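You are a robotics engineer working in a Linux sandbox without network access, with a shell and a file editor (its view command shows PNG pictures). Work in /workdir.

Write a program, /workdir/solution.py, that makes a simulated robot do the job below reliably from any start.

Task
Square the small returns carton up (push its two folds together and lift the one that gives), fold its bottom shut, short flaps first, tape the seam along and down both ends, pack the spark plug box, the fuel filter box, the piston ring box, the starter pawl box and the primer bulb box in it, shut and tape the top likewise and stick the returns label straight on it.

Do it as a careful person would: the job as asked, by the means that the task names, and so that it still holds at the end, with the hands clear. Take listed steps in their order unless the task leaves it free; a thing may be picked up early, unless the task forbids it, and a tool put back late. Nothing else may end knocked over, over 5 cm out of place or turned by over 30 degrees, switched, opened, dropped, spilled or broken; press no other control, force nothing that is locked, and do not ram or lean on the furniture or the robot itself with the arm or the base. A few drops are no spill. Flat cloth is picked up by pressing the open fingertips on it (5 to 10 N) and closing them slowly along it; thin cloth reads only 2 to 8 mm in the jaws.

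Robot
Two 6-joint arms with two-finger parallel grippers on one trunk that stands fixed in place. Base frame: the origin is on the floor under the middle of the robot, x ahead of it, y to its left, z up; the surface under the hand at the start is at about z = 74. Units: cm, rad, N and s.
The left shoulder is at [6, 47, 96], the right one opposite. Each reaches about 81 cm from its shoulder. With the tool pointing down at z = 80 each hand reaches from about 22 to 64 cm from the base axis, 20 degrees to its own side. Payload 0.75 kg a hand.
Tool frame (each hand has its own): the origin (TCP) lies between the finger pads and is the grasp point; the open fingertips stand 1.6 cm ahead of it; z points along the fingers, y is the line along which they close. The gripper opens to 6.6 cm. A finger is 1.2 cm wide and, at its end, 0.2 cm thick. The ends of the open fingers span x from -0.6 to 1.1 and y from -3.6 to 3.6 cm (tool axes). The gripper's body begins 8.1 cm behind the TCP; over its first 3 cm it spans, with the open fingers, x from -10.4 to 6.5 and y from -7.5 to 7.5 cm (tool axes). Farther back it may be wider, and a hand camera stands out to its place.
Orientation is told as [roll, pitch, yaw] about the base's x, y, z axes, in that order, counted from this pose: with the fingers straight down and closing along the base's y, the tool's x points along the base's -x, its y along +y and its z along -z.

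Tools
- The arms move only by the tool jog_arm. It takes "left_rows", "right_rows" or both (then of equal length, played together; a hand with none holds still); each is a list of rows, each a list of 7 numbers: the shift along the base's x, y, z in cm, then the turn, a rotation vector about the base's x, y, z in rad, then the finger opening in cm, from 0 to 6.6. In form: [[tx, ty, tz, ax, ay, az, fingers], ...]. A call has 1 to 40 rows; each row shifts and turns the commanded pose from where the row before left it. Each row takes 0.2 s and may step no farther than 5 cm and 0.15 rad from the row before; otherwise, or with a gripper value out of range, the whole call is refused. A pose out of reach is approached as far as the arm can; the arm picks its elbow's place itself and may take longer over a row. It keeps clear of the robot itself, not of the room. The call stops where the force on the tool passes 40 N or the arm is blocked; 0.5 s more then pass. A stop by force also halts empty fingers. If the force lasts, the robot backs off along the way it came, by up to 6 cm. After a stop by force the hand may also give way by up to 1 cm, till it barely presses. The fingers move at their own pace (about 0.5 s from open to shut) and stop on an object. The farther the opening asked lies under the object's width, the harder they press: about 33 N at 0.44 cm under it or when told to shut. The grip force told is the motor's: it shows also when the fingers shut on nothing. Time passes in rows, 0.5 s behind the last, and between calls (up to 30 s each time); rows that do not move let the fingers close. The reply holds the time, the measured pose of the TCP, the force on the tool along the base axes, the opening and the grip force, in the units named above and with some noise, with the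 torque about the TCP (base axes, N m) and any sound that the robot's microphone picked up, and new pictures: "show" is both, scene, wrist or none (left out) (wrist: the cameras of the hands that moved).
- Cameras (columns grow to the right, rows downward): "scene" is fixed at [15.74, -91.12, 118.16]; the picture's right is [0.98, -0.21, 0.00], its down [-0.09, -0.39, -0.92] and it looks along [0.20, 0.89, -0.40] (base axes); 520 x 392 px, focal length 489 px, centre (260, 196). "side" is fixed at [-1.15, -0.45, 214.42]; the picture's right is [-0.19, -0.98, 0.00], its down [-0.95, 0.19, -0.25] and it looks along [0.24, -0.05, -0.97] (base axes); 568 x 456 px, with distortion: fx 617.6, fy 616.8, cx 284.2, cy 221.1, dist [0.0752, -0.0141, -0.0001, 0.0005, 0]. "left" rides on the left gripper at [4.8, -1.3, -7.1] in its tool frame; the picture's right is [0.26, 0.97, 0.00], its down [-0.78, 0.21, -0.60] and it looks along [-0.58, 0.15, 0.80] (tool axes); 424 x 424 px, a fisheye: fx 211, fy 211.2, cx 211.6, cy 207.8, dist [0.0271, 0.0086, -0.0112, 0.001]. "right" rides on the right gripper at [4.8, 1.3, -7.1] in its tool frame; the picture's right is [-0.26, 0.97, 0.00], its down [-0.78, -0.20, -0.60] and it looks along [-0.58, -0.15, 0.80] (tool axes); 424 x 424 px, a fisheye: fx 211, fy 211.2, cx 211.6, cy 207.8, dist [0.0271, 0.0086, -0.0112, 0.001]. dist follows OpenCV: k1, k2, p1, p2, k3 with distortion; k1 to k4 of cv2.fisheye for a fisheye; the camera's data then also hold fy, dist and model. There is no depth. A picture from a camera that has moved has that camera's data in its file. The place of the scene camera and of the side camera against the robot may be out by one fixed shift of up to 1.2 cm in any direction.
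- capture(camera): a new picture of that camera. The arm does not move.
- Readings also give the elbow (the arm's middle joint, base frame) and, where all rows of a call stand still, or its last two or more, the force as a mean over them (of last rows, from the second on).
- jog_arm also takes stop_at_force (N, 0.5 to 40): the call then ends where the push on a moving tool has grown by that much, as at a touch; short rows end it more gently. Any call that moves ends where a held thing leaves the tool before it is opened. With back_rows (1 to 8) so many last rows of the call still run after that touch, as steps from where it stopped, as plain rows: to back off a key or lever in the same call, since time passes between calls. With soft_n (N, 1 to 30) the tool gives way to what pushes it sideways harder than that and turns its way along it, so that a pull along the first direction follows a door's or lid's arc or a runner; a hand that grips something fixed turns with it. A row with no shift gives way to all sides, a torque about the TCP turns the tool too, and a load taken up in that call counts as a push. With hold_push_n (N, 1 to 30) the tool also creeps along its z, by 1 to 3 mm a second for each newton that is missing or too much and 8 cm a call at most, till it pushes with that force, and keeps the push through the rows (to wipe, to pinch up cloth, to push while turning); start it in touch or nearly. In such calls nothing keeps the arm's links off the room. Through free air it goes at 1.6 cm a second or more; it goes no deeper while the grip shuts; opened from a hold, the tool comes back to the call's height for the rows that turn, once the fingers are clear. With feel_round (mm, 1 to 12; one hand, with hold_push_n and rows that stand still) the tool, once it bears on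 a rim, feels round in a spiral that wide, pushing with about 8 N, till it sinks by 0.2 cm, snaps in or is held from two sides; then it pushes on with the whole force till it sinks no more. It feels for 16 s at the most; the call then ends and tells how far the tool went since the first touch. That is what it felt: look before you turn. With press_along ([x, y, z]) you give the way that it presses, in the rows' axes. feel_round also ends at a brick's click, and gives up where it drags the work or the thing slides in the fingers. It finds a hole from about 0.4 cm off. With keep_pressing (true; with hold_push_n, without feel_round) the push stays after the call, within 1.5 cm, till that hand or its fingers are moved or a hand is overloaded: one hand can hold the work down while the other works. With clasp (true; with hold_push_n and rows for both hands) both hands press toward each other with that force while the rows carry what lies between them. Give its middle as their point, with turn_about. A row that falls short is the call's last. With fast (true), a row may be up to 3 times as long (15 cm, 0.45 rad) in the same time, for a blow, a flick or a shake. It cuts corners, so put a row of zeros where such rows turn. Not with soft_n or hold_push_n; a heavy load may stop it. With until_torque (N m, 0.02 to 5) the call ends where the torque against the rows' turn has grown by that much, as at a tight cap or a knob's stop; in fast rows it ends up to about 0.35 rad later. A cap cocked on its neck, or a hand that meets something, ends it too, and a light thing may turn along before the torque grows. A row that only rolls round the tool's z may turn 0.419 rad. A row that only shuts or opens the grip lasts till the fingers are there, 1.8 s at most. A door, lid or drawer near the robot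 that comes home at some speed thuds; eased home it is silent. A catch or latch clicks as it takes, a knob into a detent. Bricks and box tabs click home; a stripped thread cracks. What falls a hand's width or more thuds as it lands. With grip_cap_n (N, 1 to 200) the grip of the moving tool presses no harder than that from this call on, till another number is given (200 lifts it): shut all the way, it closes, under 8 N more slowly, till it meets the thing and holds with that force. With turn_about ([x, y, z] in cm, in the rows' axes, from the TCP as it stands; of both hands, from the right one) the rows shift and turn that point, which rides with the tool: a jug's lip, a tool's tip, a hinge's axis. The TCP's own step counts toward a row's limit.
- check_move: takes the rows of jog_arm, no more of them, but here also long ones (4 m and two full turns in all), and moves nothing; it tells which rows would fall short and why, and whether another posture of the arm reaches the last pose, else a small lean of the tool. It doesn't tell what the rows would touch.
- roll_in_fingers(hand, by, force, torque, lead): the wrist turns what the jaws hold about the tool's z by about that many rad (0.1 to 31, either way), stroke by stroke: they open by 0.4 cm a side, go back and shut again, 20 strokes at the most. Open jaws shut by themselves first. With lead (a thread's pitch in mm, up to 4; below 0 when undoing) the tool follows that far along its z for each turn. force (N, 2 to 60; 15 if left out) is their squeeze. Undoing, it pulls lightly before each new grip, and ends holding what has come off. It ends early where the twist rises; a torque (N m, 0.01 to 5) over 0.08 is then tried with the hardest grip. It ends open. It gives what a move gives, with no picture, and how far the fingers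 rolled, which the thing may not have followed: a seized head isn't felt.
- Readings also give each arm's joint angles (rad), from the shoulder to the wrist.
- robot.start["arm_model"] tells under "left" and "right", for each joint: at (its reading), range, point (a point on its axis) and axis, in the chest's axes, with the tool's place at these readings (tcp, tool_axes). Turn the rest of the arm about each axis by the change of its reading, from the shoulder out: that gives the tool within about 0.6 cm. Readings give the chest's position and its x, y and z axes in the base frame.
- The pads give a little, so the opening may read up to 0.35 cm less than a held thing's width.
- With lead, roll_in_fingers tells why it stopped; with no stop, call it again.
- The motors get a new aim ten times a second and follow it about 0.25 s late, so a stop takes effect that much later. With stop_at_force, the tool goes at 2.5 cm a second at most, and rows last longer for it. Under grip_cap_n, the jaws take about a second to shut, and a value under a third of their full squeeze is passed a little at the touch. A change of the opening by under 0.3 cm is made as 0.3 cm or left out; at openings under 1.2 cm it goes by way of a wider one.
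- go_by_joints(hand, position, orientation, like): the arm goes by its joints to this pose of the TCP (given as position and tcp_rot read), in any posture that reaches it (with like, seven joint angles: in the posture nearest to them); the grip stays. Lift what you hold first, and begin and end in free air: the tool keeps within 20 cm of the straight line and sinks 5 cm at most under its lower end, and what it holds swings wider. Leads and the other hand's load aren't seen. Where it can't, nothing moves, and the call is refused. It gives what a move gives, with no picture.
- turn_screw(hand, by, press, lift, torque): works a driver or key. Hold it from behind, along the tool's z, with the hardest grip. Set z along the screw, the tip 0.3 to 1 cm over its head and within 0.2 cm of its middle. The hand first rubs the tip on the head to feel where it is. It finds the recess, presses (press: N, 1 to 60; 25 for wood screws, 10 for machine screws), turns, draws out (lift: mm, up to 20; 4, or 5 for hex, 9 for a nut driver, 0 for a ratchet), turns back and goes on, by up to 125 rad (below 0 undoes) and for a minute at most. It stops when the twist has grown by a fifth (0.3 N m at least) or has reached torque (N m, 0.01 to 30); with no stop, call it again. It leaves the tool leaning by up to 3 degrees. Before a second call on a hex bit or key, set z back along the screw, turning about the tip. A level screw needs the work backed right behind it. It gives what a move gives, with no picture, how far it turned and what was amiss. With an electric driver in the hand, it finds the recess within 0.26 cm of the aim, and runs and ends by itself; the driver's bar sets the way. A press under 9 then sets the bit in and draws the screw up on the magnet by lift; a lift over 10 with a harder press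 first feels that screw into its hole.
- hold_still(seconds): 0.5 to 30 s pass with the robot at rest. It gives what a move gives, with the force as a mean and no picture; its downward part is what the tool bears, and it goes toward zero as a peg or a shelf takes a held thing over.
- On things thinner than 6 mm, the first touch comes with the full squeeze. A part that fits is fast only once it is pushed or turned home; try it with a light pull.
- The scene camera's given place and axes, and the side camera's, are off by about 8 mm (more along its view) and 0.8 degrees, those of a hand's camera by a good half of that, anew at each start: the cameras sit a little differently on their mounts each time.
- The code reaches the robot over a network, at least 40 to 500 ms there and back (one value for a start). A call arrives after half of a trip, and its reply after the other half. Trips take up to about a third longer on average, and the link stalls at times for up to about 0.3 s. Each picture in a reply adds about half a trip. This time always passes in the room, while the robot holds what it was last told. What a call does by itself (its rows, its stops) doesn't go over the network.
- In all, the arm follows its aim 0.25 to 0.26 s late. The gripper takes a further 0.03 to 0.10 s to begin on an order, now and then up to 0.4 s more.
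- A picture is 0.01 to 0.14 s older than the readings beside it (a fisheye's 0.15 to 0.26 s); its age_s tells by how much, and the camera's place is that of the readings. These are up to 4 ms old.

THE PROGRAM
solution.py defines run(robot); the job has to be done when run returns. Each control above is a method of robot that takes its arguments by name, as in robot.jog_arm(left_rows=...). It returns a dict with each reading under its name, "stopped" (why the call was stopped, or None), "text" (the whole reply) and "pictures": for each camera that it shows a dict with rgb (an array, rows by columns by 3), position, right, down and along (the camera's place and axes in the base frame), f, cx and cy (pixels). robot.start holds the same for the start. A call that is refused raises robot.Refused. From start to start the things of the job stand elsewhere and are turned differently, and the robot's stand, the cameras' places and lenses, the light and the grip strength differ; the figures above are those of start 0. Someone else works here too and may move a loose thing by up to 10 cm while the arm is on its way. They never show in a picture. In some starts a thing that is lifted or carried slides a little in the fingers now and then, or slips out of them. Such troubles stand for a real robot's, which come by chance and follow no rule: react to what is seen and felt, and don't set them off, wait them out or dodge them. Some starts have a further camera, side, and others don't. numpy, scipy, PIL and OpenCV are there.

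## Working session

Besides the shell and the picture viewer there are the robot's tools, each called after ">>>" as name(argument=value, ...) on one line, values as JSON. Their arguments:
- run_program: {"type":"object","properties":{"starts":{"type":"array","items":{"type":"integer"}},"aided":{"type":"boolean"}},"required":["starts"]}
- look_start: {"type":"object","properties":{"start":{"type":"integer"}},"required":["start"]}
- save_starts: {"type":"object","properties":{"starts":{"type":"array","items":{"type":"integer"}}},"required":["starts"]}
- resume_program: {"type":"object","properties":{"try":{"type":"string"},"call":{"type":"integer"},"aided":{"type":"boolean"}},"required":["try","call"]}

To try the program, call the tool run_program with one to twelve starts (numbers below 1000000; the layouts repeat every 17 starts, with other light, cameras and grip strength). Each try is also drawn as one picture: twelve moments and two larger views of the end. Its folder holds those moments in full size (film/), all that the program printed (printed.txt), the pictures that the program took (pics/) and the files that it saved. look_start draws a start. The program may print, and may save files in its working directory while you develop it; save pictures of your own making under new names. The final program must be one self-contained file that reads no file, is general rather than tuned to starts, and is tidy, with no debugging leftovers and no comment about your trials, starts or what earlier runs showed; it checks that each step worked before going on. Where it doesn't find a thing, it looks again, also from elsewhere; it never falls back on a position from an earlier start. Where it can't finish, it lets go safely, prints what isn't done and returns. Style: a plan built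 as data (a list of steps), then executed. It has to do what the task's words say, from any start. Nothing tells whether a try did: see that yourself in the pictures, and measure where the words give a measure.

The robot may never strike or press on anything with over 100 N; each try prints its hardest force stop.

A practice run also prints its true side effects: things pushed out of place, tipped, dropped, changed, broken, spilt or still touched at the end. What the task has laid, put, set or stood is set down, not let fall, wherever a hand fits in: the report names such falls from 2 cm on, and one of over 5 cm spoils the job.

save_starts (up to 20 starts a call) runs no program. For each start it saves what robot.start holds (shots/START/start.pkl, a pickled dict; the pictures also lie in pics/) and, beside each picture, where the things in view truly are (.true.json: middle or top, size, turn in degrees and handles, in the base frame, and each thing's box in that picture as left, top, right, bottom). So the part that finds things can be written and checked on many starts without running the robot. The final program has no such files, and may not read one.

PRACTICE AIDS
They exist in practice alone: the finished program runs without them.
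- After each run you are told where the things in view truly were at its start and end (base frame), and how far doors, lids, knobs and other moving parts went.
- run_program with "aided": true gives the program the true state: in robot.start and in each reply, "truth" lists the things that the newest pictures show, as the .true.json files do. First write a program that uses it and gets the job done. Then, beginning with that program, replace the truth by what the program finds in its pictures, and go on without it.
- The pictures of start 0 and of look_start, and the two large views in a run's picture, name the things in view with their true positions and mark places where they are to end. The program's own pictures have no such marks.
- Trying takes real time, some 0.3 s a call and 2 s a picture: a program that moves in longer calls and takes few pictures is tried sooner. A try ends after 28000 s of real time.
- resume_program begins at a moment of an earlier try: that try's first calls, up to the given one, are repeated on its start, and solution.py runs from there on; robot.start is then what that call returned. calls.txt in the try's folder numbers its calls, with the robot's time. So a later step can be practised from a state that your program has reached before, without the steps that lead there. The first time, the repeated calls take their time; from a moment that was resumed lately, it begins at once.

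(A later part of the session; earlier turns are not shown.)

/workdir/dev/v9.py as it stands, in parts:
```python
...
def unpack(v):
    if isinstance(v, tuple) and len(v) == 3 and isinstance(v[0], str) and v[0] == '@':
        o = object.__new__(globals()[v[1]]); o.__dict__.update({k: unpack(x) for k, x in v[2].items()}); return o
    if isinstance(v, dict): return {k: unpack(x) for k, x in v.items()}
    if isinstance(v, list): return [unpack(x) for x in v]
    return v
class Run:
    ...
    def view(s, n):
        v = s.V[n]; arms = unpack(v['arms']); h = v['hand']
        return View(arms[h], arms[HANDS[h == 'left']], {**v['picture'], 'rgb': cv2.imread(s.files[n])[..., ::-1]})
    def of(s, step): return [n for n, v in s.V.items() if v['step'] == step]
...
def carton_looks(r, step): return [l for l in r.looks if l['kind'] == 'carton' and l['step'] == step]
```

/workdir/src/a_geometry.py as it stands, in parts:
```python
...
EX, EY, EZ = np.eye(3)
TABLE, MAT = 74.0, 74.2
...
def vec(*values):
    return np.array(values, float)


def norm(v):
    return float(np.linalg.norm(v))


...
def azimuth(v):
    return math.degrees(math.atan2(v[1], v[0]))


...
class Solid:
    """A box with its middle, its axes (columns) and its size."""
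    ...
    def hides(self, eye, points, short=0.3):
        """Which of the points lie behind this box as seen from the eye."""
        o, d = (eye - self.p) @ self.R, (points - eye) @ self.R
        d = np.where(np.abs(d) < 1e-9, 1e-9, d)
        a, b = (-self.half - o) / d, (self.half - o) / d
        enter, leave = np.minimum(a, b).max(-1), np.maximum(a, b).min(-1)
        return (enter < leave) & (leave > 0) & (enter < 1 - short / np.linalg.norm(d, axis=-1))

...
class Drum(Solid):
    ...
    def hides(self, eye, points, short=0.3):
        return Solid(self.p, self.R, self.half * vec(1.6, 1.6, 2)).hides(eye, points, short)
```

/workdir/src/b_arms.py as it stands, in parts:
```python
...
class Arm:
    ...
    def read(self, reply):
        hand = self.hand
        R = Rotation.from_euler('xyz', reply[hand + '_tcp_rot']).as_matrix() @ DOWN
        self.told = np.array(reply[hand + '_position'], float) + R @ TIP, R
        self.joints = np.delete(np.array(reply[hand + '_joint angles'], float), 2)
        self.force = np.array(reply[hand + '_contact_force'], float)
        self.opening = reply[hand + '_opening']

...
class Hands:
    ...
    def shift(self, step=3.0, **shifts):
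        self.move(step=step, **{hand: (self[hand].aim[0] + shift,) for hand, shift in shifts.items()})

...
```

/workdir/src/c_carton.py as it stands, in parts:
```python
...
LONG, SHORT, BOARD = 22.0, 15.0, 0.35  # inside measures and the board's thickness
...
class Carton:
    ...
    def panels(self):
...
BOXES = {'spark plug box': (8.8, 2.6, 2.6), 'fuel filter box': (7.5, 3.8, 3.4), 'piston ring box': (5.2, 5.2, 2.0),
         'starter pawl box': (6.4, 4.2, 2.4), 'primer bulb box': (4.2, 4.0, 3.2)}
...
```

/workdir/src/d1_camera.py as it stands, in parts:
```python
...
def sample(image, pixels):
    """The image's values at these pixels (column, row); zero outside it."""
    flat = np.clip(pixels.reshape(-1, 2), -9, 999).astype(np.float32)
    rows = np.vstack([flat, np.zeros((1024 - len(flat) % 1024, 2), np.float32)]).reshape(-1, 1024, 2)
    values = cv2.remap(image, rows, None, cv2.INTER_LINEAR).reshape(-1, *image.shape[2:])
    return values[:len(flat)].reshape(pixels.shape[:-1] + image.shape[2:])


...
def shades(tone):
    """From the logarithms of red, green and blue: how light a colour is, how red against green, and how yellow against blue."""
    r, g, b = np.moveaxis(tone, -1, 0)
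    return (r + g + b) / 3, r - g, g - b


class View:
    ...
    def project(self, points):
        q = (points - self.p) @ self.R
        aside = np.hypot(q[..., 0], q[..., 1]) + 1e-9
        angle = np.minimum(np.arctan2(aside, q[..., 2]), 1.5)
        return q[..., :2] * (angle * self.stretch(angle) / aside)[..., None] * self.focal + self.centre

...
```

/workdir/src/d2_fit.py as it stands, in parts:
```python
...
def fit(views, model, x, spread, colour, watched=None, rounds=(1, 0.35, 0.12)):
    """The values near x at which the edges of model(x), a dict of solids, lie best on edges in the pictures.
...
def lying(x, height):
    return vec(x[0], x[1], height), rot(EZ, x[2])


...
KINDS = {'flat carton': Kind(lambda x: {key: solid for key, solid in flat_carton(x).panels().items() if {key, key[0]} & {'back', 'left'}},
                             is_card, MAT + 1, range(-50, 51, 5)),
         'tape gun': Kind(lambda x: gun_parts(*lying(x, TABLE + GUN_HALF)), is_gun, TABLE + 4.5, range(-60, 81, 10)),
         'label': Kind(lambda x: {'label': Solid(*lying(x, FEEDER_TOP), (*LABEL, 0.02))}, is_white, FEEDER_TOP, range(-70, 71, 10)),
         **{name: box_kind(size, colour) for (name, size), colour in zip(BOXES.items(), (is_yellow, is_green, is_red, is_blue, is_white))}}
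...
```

View /workdir/view/a.png

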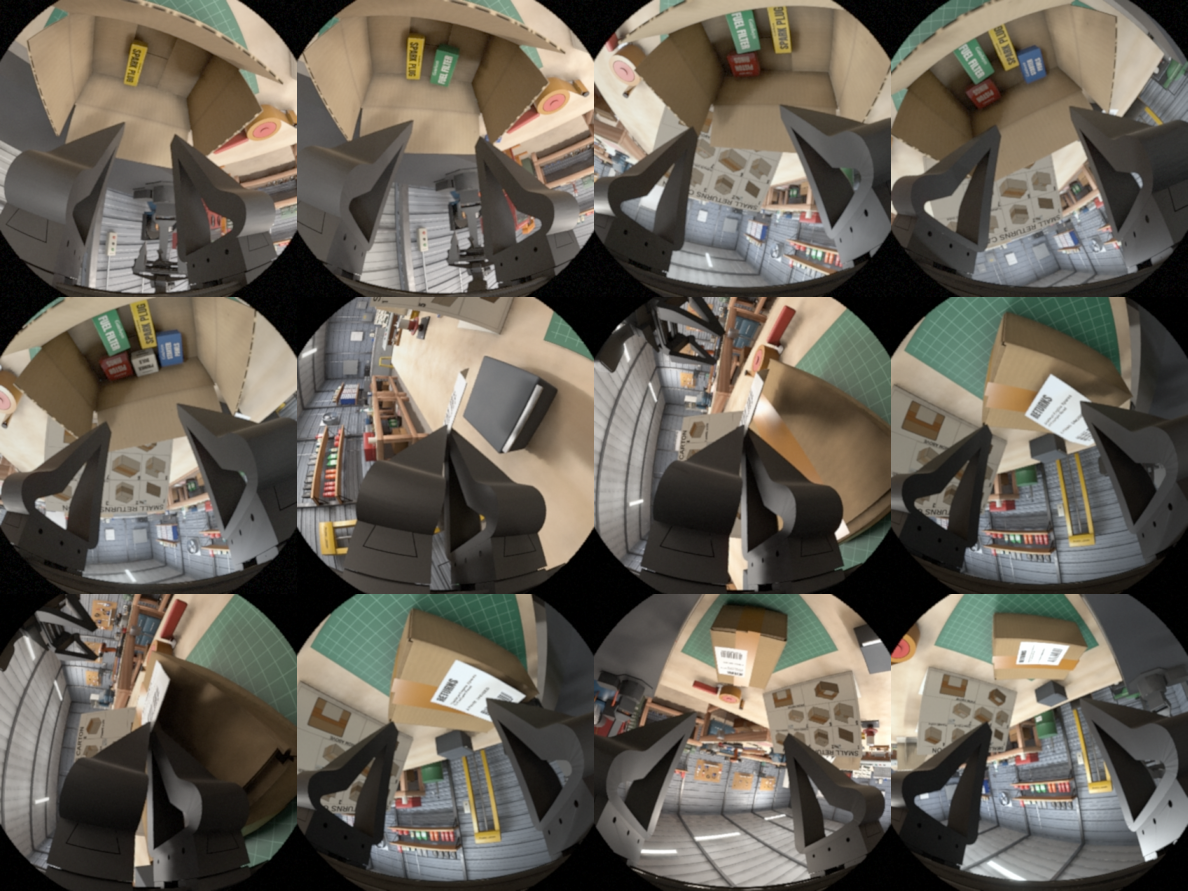

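```bash
cd /workdir && cat > dev/t1.py <<'E'
exec(open('/workdir/dev/v9.py').read())
SLOTS = {'spark plug box': (1.9, -2.6), 'fuel filter box': (-3.5, -3.2), 'piston ring box': (-5.4, 4.2), 'starter pawl box': (5.2, 3.8), 'primer bulb box': (-0.1, 4.9)}
for st in (11,7,1):
    r=Run(61,st)
    for name in BOXES:
        n=r.of(name)[-3]; c=unpack(r.V[n]['carton']); v=r.view(n); P=c.panels()
        grid=np.array([vec(*c.p[:2],MAT+3)+s*c.seam+t*c.across for s in np.arange(-10.5,10.6,.3) for t in np.arange(-7,7.1,.3)])
        seen=~np.any([p.hides(v.p,grid) for p in P.values()],0)&(sample(v.clear,v.project(grid))>.9)
        tone=sample(v.tone,v.project(grid[seen]))
        out=[]
        for k,size in BOXES.items():
            s,t=SLOTS[k]; x=vec(*(c.p+s*c.seam+t*c.across)[:2],azimuth(c.across))
            model=lambda x:{**P,'box':Solid(*lying(x,MAT+2*BOARD+size[2]/2),size)}
            y,sup,cnt=fit([v],model,x,(.6,.6,7),KINDS[k].rim,['box'])
            out.append('%4.1f/%.2f'%(KINDS[k].colour(tone).sum()*.09,sup))
            if k==name:
                T=r.V[n]['truth'].get(k); e=T and np.round(y[:2]-T['centre'][:2]-r.shift[:2],1); d=T and np.round([(np.array(T['centre'])+r.shift-c.p)@w for w in (c.seam,c.across)],1)-(s,t)
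        print(st,name[:6],'%.2f'%seen.mean(),*out,e,d)
    # tape contrast
    for step in ('back1','back1b','straight','back2','back2b'):
        l=carton_looks(r,step)[-1]; c=unpack(l['found']); vs=[r.view(n) for n in l['views']]
        def contrast(v,p,across,along):
            f=lambda ts:np.median(np.array(shades(sample(v.tone,v.project(np.array([p+t*across+a*along for t in ts for a in (-.3,0,.3)]))))),1)
            return norm((f((-1.5,-.9,.9,1.5))-f((-4,-3.5,3.5,4)))*vec(.5,1.5,1))
        top=[[contrast(v,c.top+s*c.seam,c.across,c.seam) for s in (np.arange(12)-5.5)*22/12] for v in vs]
        legs=[[contrast(v,c.top+e*11.35*c.seam-h*EZ,c.across,EZ) for h in (1.1,2.8,4.5,6.5)] for v,e in zip(vs,(1,-1))]
        print('  ',step,*[' '.join('%2d'%(100*x) for x in row)+' |' for row in top+legs])
E
python dev/t1.py
```

```text
11 spark  1.00 29.7/0.70  0.0/0.05  0.0/0.14  0.0/0.14  0.0/0.08 [0.  0.1] [-0.2 -0.5]
11 fuel f 0.93 31.4/0.72 32.9/0.47  0.0/0.10  0.0/0.14  6.0/0.07 [0.  0.1] [-0.4  0. ]
11 piston 0.92 23.3/0.91 26.7/0.71 25.8/0.54  0.0/0.12  6.8/0.06 [ 0.2 -0. ] [-0.6  0.2]
11 starte 0.94 22.2/0.84 26.4/0.80 26.7/0.53 27.5/0.60  7.0/0.09 [-0.  -0.3] [0.1 0.3]
11 primer 0.96 24.2/0.93 29.4/0.80 26.1/0.54 27.0/0.65 10.7/0.22 [-0.  -0.1] [-0.1  0.1]
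   back1 21 28 33 38 42 44 46 47  1  1  1  0 | 19 29 39 46 51 54 56 57  1  0  0  0 |  1  1  0  1 | 23 19 22  2 |
   back1b 18 27 30 34 40 43 44 47 47 47 47 45 | 17 26 36 44 50 54 56 57 58 59 59 60 | 32 32 27  2 | 12 11 13  0 |
   straight 12 10 15 22 32 41 47 48 48 48 44 25 | 28 37 45 50 53 55 56 57 58 58 56 64 | 43 43 42  2 | 60 59 59  9 |
   back2 37 42 43 45 46 45 44 39 31  0  1  0 | 18 12 23 36 46 51 56 60 61  0  0  1 |  2  2 15 43 | 17 10 18 14 |
   back2b 40 45 47 46 48 47 46 42 33 23 16 11 | 15 14 25 37 46 52 56 60 61 61 63 65 | 34 32 37 39 | 21  3 12  8 |
7 spark  0.91 30.0/0.67  0.0/0.03  0.0/0.07  0.0/0.11  0.0/0.06 [0.1 0.2] [0.3 0.1]
7 fuel f 0.91 31.6/0.72 33.4/0.35  0.0/0.06  0.0/0.11  5.9/0.07 [-0.1  0.1] [0.  0.1]
7 piston 0.91 23.2/0.91 28.1/0.47 23.8/0.40  0.0/0.09  7.0/0.04 [-0. -0.] [0.1 0.1]
7 starte 0.91 23.8/0.80 28.4/0.64 24.0/0.47 28.9/0.55  6.3/0.08 [0. 0.] [ 0.2 -0.3]
7 primer 0.95 25.5/0.90 30.9/0.47 23.9/0.47 28.4/0.71  8.5/0.22 [-0.2 -0. ] [0.2 0.3]
   back1  9 14 16 18 21 23 26 30 33  0  0  0 | 14 23 32 39 45 50 52 53 53  3  0  0 |  2  0  1  1 |  8  9  8  1 |
   back1b 10 14 15 17 20 22 25 29 32 35 37 35 | 11 16 26 35 41 46 50 52 55 56 56 57 | 30 25 26  2 |  7  5  4  1 |
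   straight 19 13 12 14 20 25 32 39 44 43 31 18 | 19 29 38 44 49 51 53 54 55 55 55 57 | 49 48 48  3 | 60 59 60  3 |
   back2 25 31 34 37 39 39 36 31 24  0  0  0 | 18 11 19 30 40 46 51 55 58  1  0  0 |  0  1 23 47 | 12 11 10  7 |
   back2b 23 29 33 35 38 38 36 31 25 19 13 13 | 19 11 19 30 40 46 50 55 58 59 61 62 | 37 37 38 38 | 13 10  8  5 |
1 spark  0.95 28.4/0.76  0.0/0.03  0.0/0.09  0.0/0.14  0.0/0.08 [0. 0.] [ 0.2 -0.2]
1 fuel f 0.95 28.4/0.73  0.0/0.04  0.0/0.07  0.0/0.10  0.0/0.08 [ -2.1 -47.5] [38.7 27.4]
1 piston 0.94 20.5/0.87  0.0/0.10 29.5/0.65  0.0/0.11  0.0/0.04 [ 0.2 -0. ] [-0.6 -0.2]
1 starte 0.94 21.8/0.78  0.0/0.09 28.4/0.61 28.6/0.62  2.3/0.06 [ 0.1 -0.1] [ 0.2 -0.1]
1 primer 0.97 25.9/0.91  0.0/0.07 27.0/0.59 27.9/0.71  1.3/0.26 [-0. -0.] [-0.2 -0.1]
   back1  8 15 18 21 25 28 32 37 39  1  0  0 | 14 22 33 42 48 52 54 56 58  2  0  0 |  0  0  1  1 | 26 21 23  1 |
   back1b 10 17 19 22 26 30 34 38 41 41 38 31 | 12 18 29 38 45 50 53 55 57 58 58 60 | 27 24 26  3 | 24 15 19  3 |
   straight 20 13 11 13 20 28 36 44 48 48 40 24 | 16 28 36 44 48 51 53 55 55 55 55 57 | 53 52 52  2 | 62 58 55  3 |
   back2 26 34 37 40 42 42 39 33 25  0  0  0 | 25 15 16 27 38 47 52 57 58  0  0  1 |  2  2 14 42 | 24  5 15 10 |
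   back2b 30 38 41 43 45 44 40 33 25 18 11 12 | 22 12 18 29 39 48 52 56 59 61 62 64 | 39 35 38 43 | 14  5 14  9 |
```

```bash
cd /workdir && cat > dev/t1.py <<'E'
exec(open('/workdir/dev/v9.py').read())
for st in (11,7,1):
    r=Run(61,st)
    print(st,' '.join('%s%.2f'%(l['step'][:3],l['support']) for l in r.looks if l['kind']=='carton'))
    print(st,' '.join('%s%.2f'%(l['step'][:3],l['support']) for l in r.looks if l['kind']=='gun'))
E
python dev/t1.py; grep -h -A1 refit runs/061*/log.txt | grep -v '^--' | paste - - | awk '{printf "%s %s; ", $5, $3}'; echo; grep -h -B1 "^#.* o[0-9]" runs/061_start7/log.txt | grep -oE "o[0-5]\.[0-9]+" | uniq | tr '\n' ' '
```

```text
11 sta0.41 squ0.43 sho0.42 sho0.42 sho0.42 swi0.42 lon0.45 bac0.41 rou0.42 rou0.40 rou0.40 bac0.40 str0.42 ove0.46 swi0.46 spr0.46 spa0.47 fue0.47 pis0.46 sta0.46 pri0.46 sho0.46 sho0.45 lon0.51 bac0.41 rou0.40 rou0.41 rou0.39 bac0.37 lab0.41
11 gun0.40 tap0.45 tap0.45 bac0.39 gun0.41 tap0.45 tap0.42 bac0.39 gun0.40 tap0.47 tap0.44 bac0.39 gun0.40 tap0.42 tap0.40 bac0.38
7 sta0.42 squ0.44 sho0.44 sho0.45 swi0.41 lon0.47 bac0.42 rou0.40 rou0.40 rou0.40 bac0.39 str0.43 ove0.48 swi0.45 spr0.50 spa0.50 fue0.51 pis0.50 sta0.46 pri0.49 sho0.45 lon0.47 bac0.40 rou0.39 rou0.42 rou0.40 bac0.38 lab0.36
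7 gun0.48 tap0.48 tap0.42 bac0.49 gun0.45 tap0.45 tap0.40 bac0.46 gun0.46 tap0.48 tap0.41 bac0.44 gun0.46 tap0.45 tap0.41 bac0.48
1 sta0.49 squ0.50 sho0.46 sho0.47 swi0.44 lon0.52 bac0.47 rou0.45 rou0.44 rou0.46 bac0.44 str0.46 ove0.53 swi0.49 spr0.52 spa0.52 fue0.52 pis0.52 sta0.52 pri0.51 sho0.51 lon0.51 bac0.45 rou0.44 rou0.44 rou0.44 bac0.40 lab0.40
1 gun0.40 tap0.44 tap0.43 bac0.42 gun0.41 tap0.44 tap0.42 bac0.42 gun0.40 tap0.44 tap0.42 bac0.42 gun0.37 tap0.40 tap0.38 bac0.41
flat 0.52; flat 0.54; tape 0.64; tape 0.66; tape 0.64; tape 0.63; spark 0.74; fuel 0.74; piston 0.73; starter 0.77; primer 0.60; tape 0.64; tape 0.66; tape 0.65; tape 0.64; label 0.79; flat 0.46; flat 0.49; tape 0.58; tape 0.59; tape 0.59; tape 0.60; spark 0.48; fuel 0.66; piston 0.74; starter 0.70; primer 0.55; tape 0.59; tape 0.58; tape 0.57; tape 0.60; label 0.71; flat 0.45; flat 0.51; tape 0.60; tape 0.57; tape 0.62; tape 0.59; spark 0.50; fuel 0.72; piston 0.62; starter 0.65; primer 0.47; tape 0.61; tape 0.59; tape 0.60; tape 0.57; label 0.67; 
o5.19 o5.22 o5.31 o0.00 o4.20 o2.28 o2.22 o2.19 o2.16 o4.98 o0.00 o4.20 o2.28 o2.22 o2.19 o2.16 o4.98 o0.00 o3.48 o3.51 o3.48 o3.51 o3.48 o3.51 o3.48 o3.51 o3.48 o3.51 o3.48 o3.51 o3.48 o3.51 o0.00 o4.59 o2.58 o3.48 o5.76 o3.69 o4.68 o4.98 o4.02 o5.10 o3.99 o4.89 o0.00 o4.20 o2.28 o2.22 o2.19 o2.16 o4.98 o0.00 o4.20 o2.28 o2.22 o2.19 o2.16 o2.19 o2.16 o4.98 o2.52 o0.00 o4.47 o4.53 o4.56 o1.59 o4.53 o4.47 
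```

```bash
cd /workdir && wc -l src/*.py dev/aid.py && cat mk.sh
```

```text
  140 src/a_geometry.py
  386 src/b_arms.py
   85 src/c_carton.py
  175 src/d1_camera.py
  216 src/d2_fit.py
  111 src/d3_eyes.py
  659 src/e_steps.py
   38 src/f_plan.py
  217 dev/aid.py
 2027 total
#!/bin/bash
# ./mk.sh STOP [TRACE] [TRUE_GUN] [extra files]: the practice build
stop=$1; trace=${2:-0}; gun=${3:-0}; shift 3
cat src/[a-f]*.py "$@" dev/aid.py > solution.py
echo "STOP, TRACE, TRUE_GUN = '$stop', $trace, $gun" >> solution.py
```

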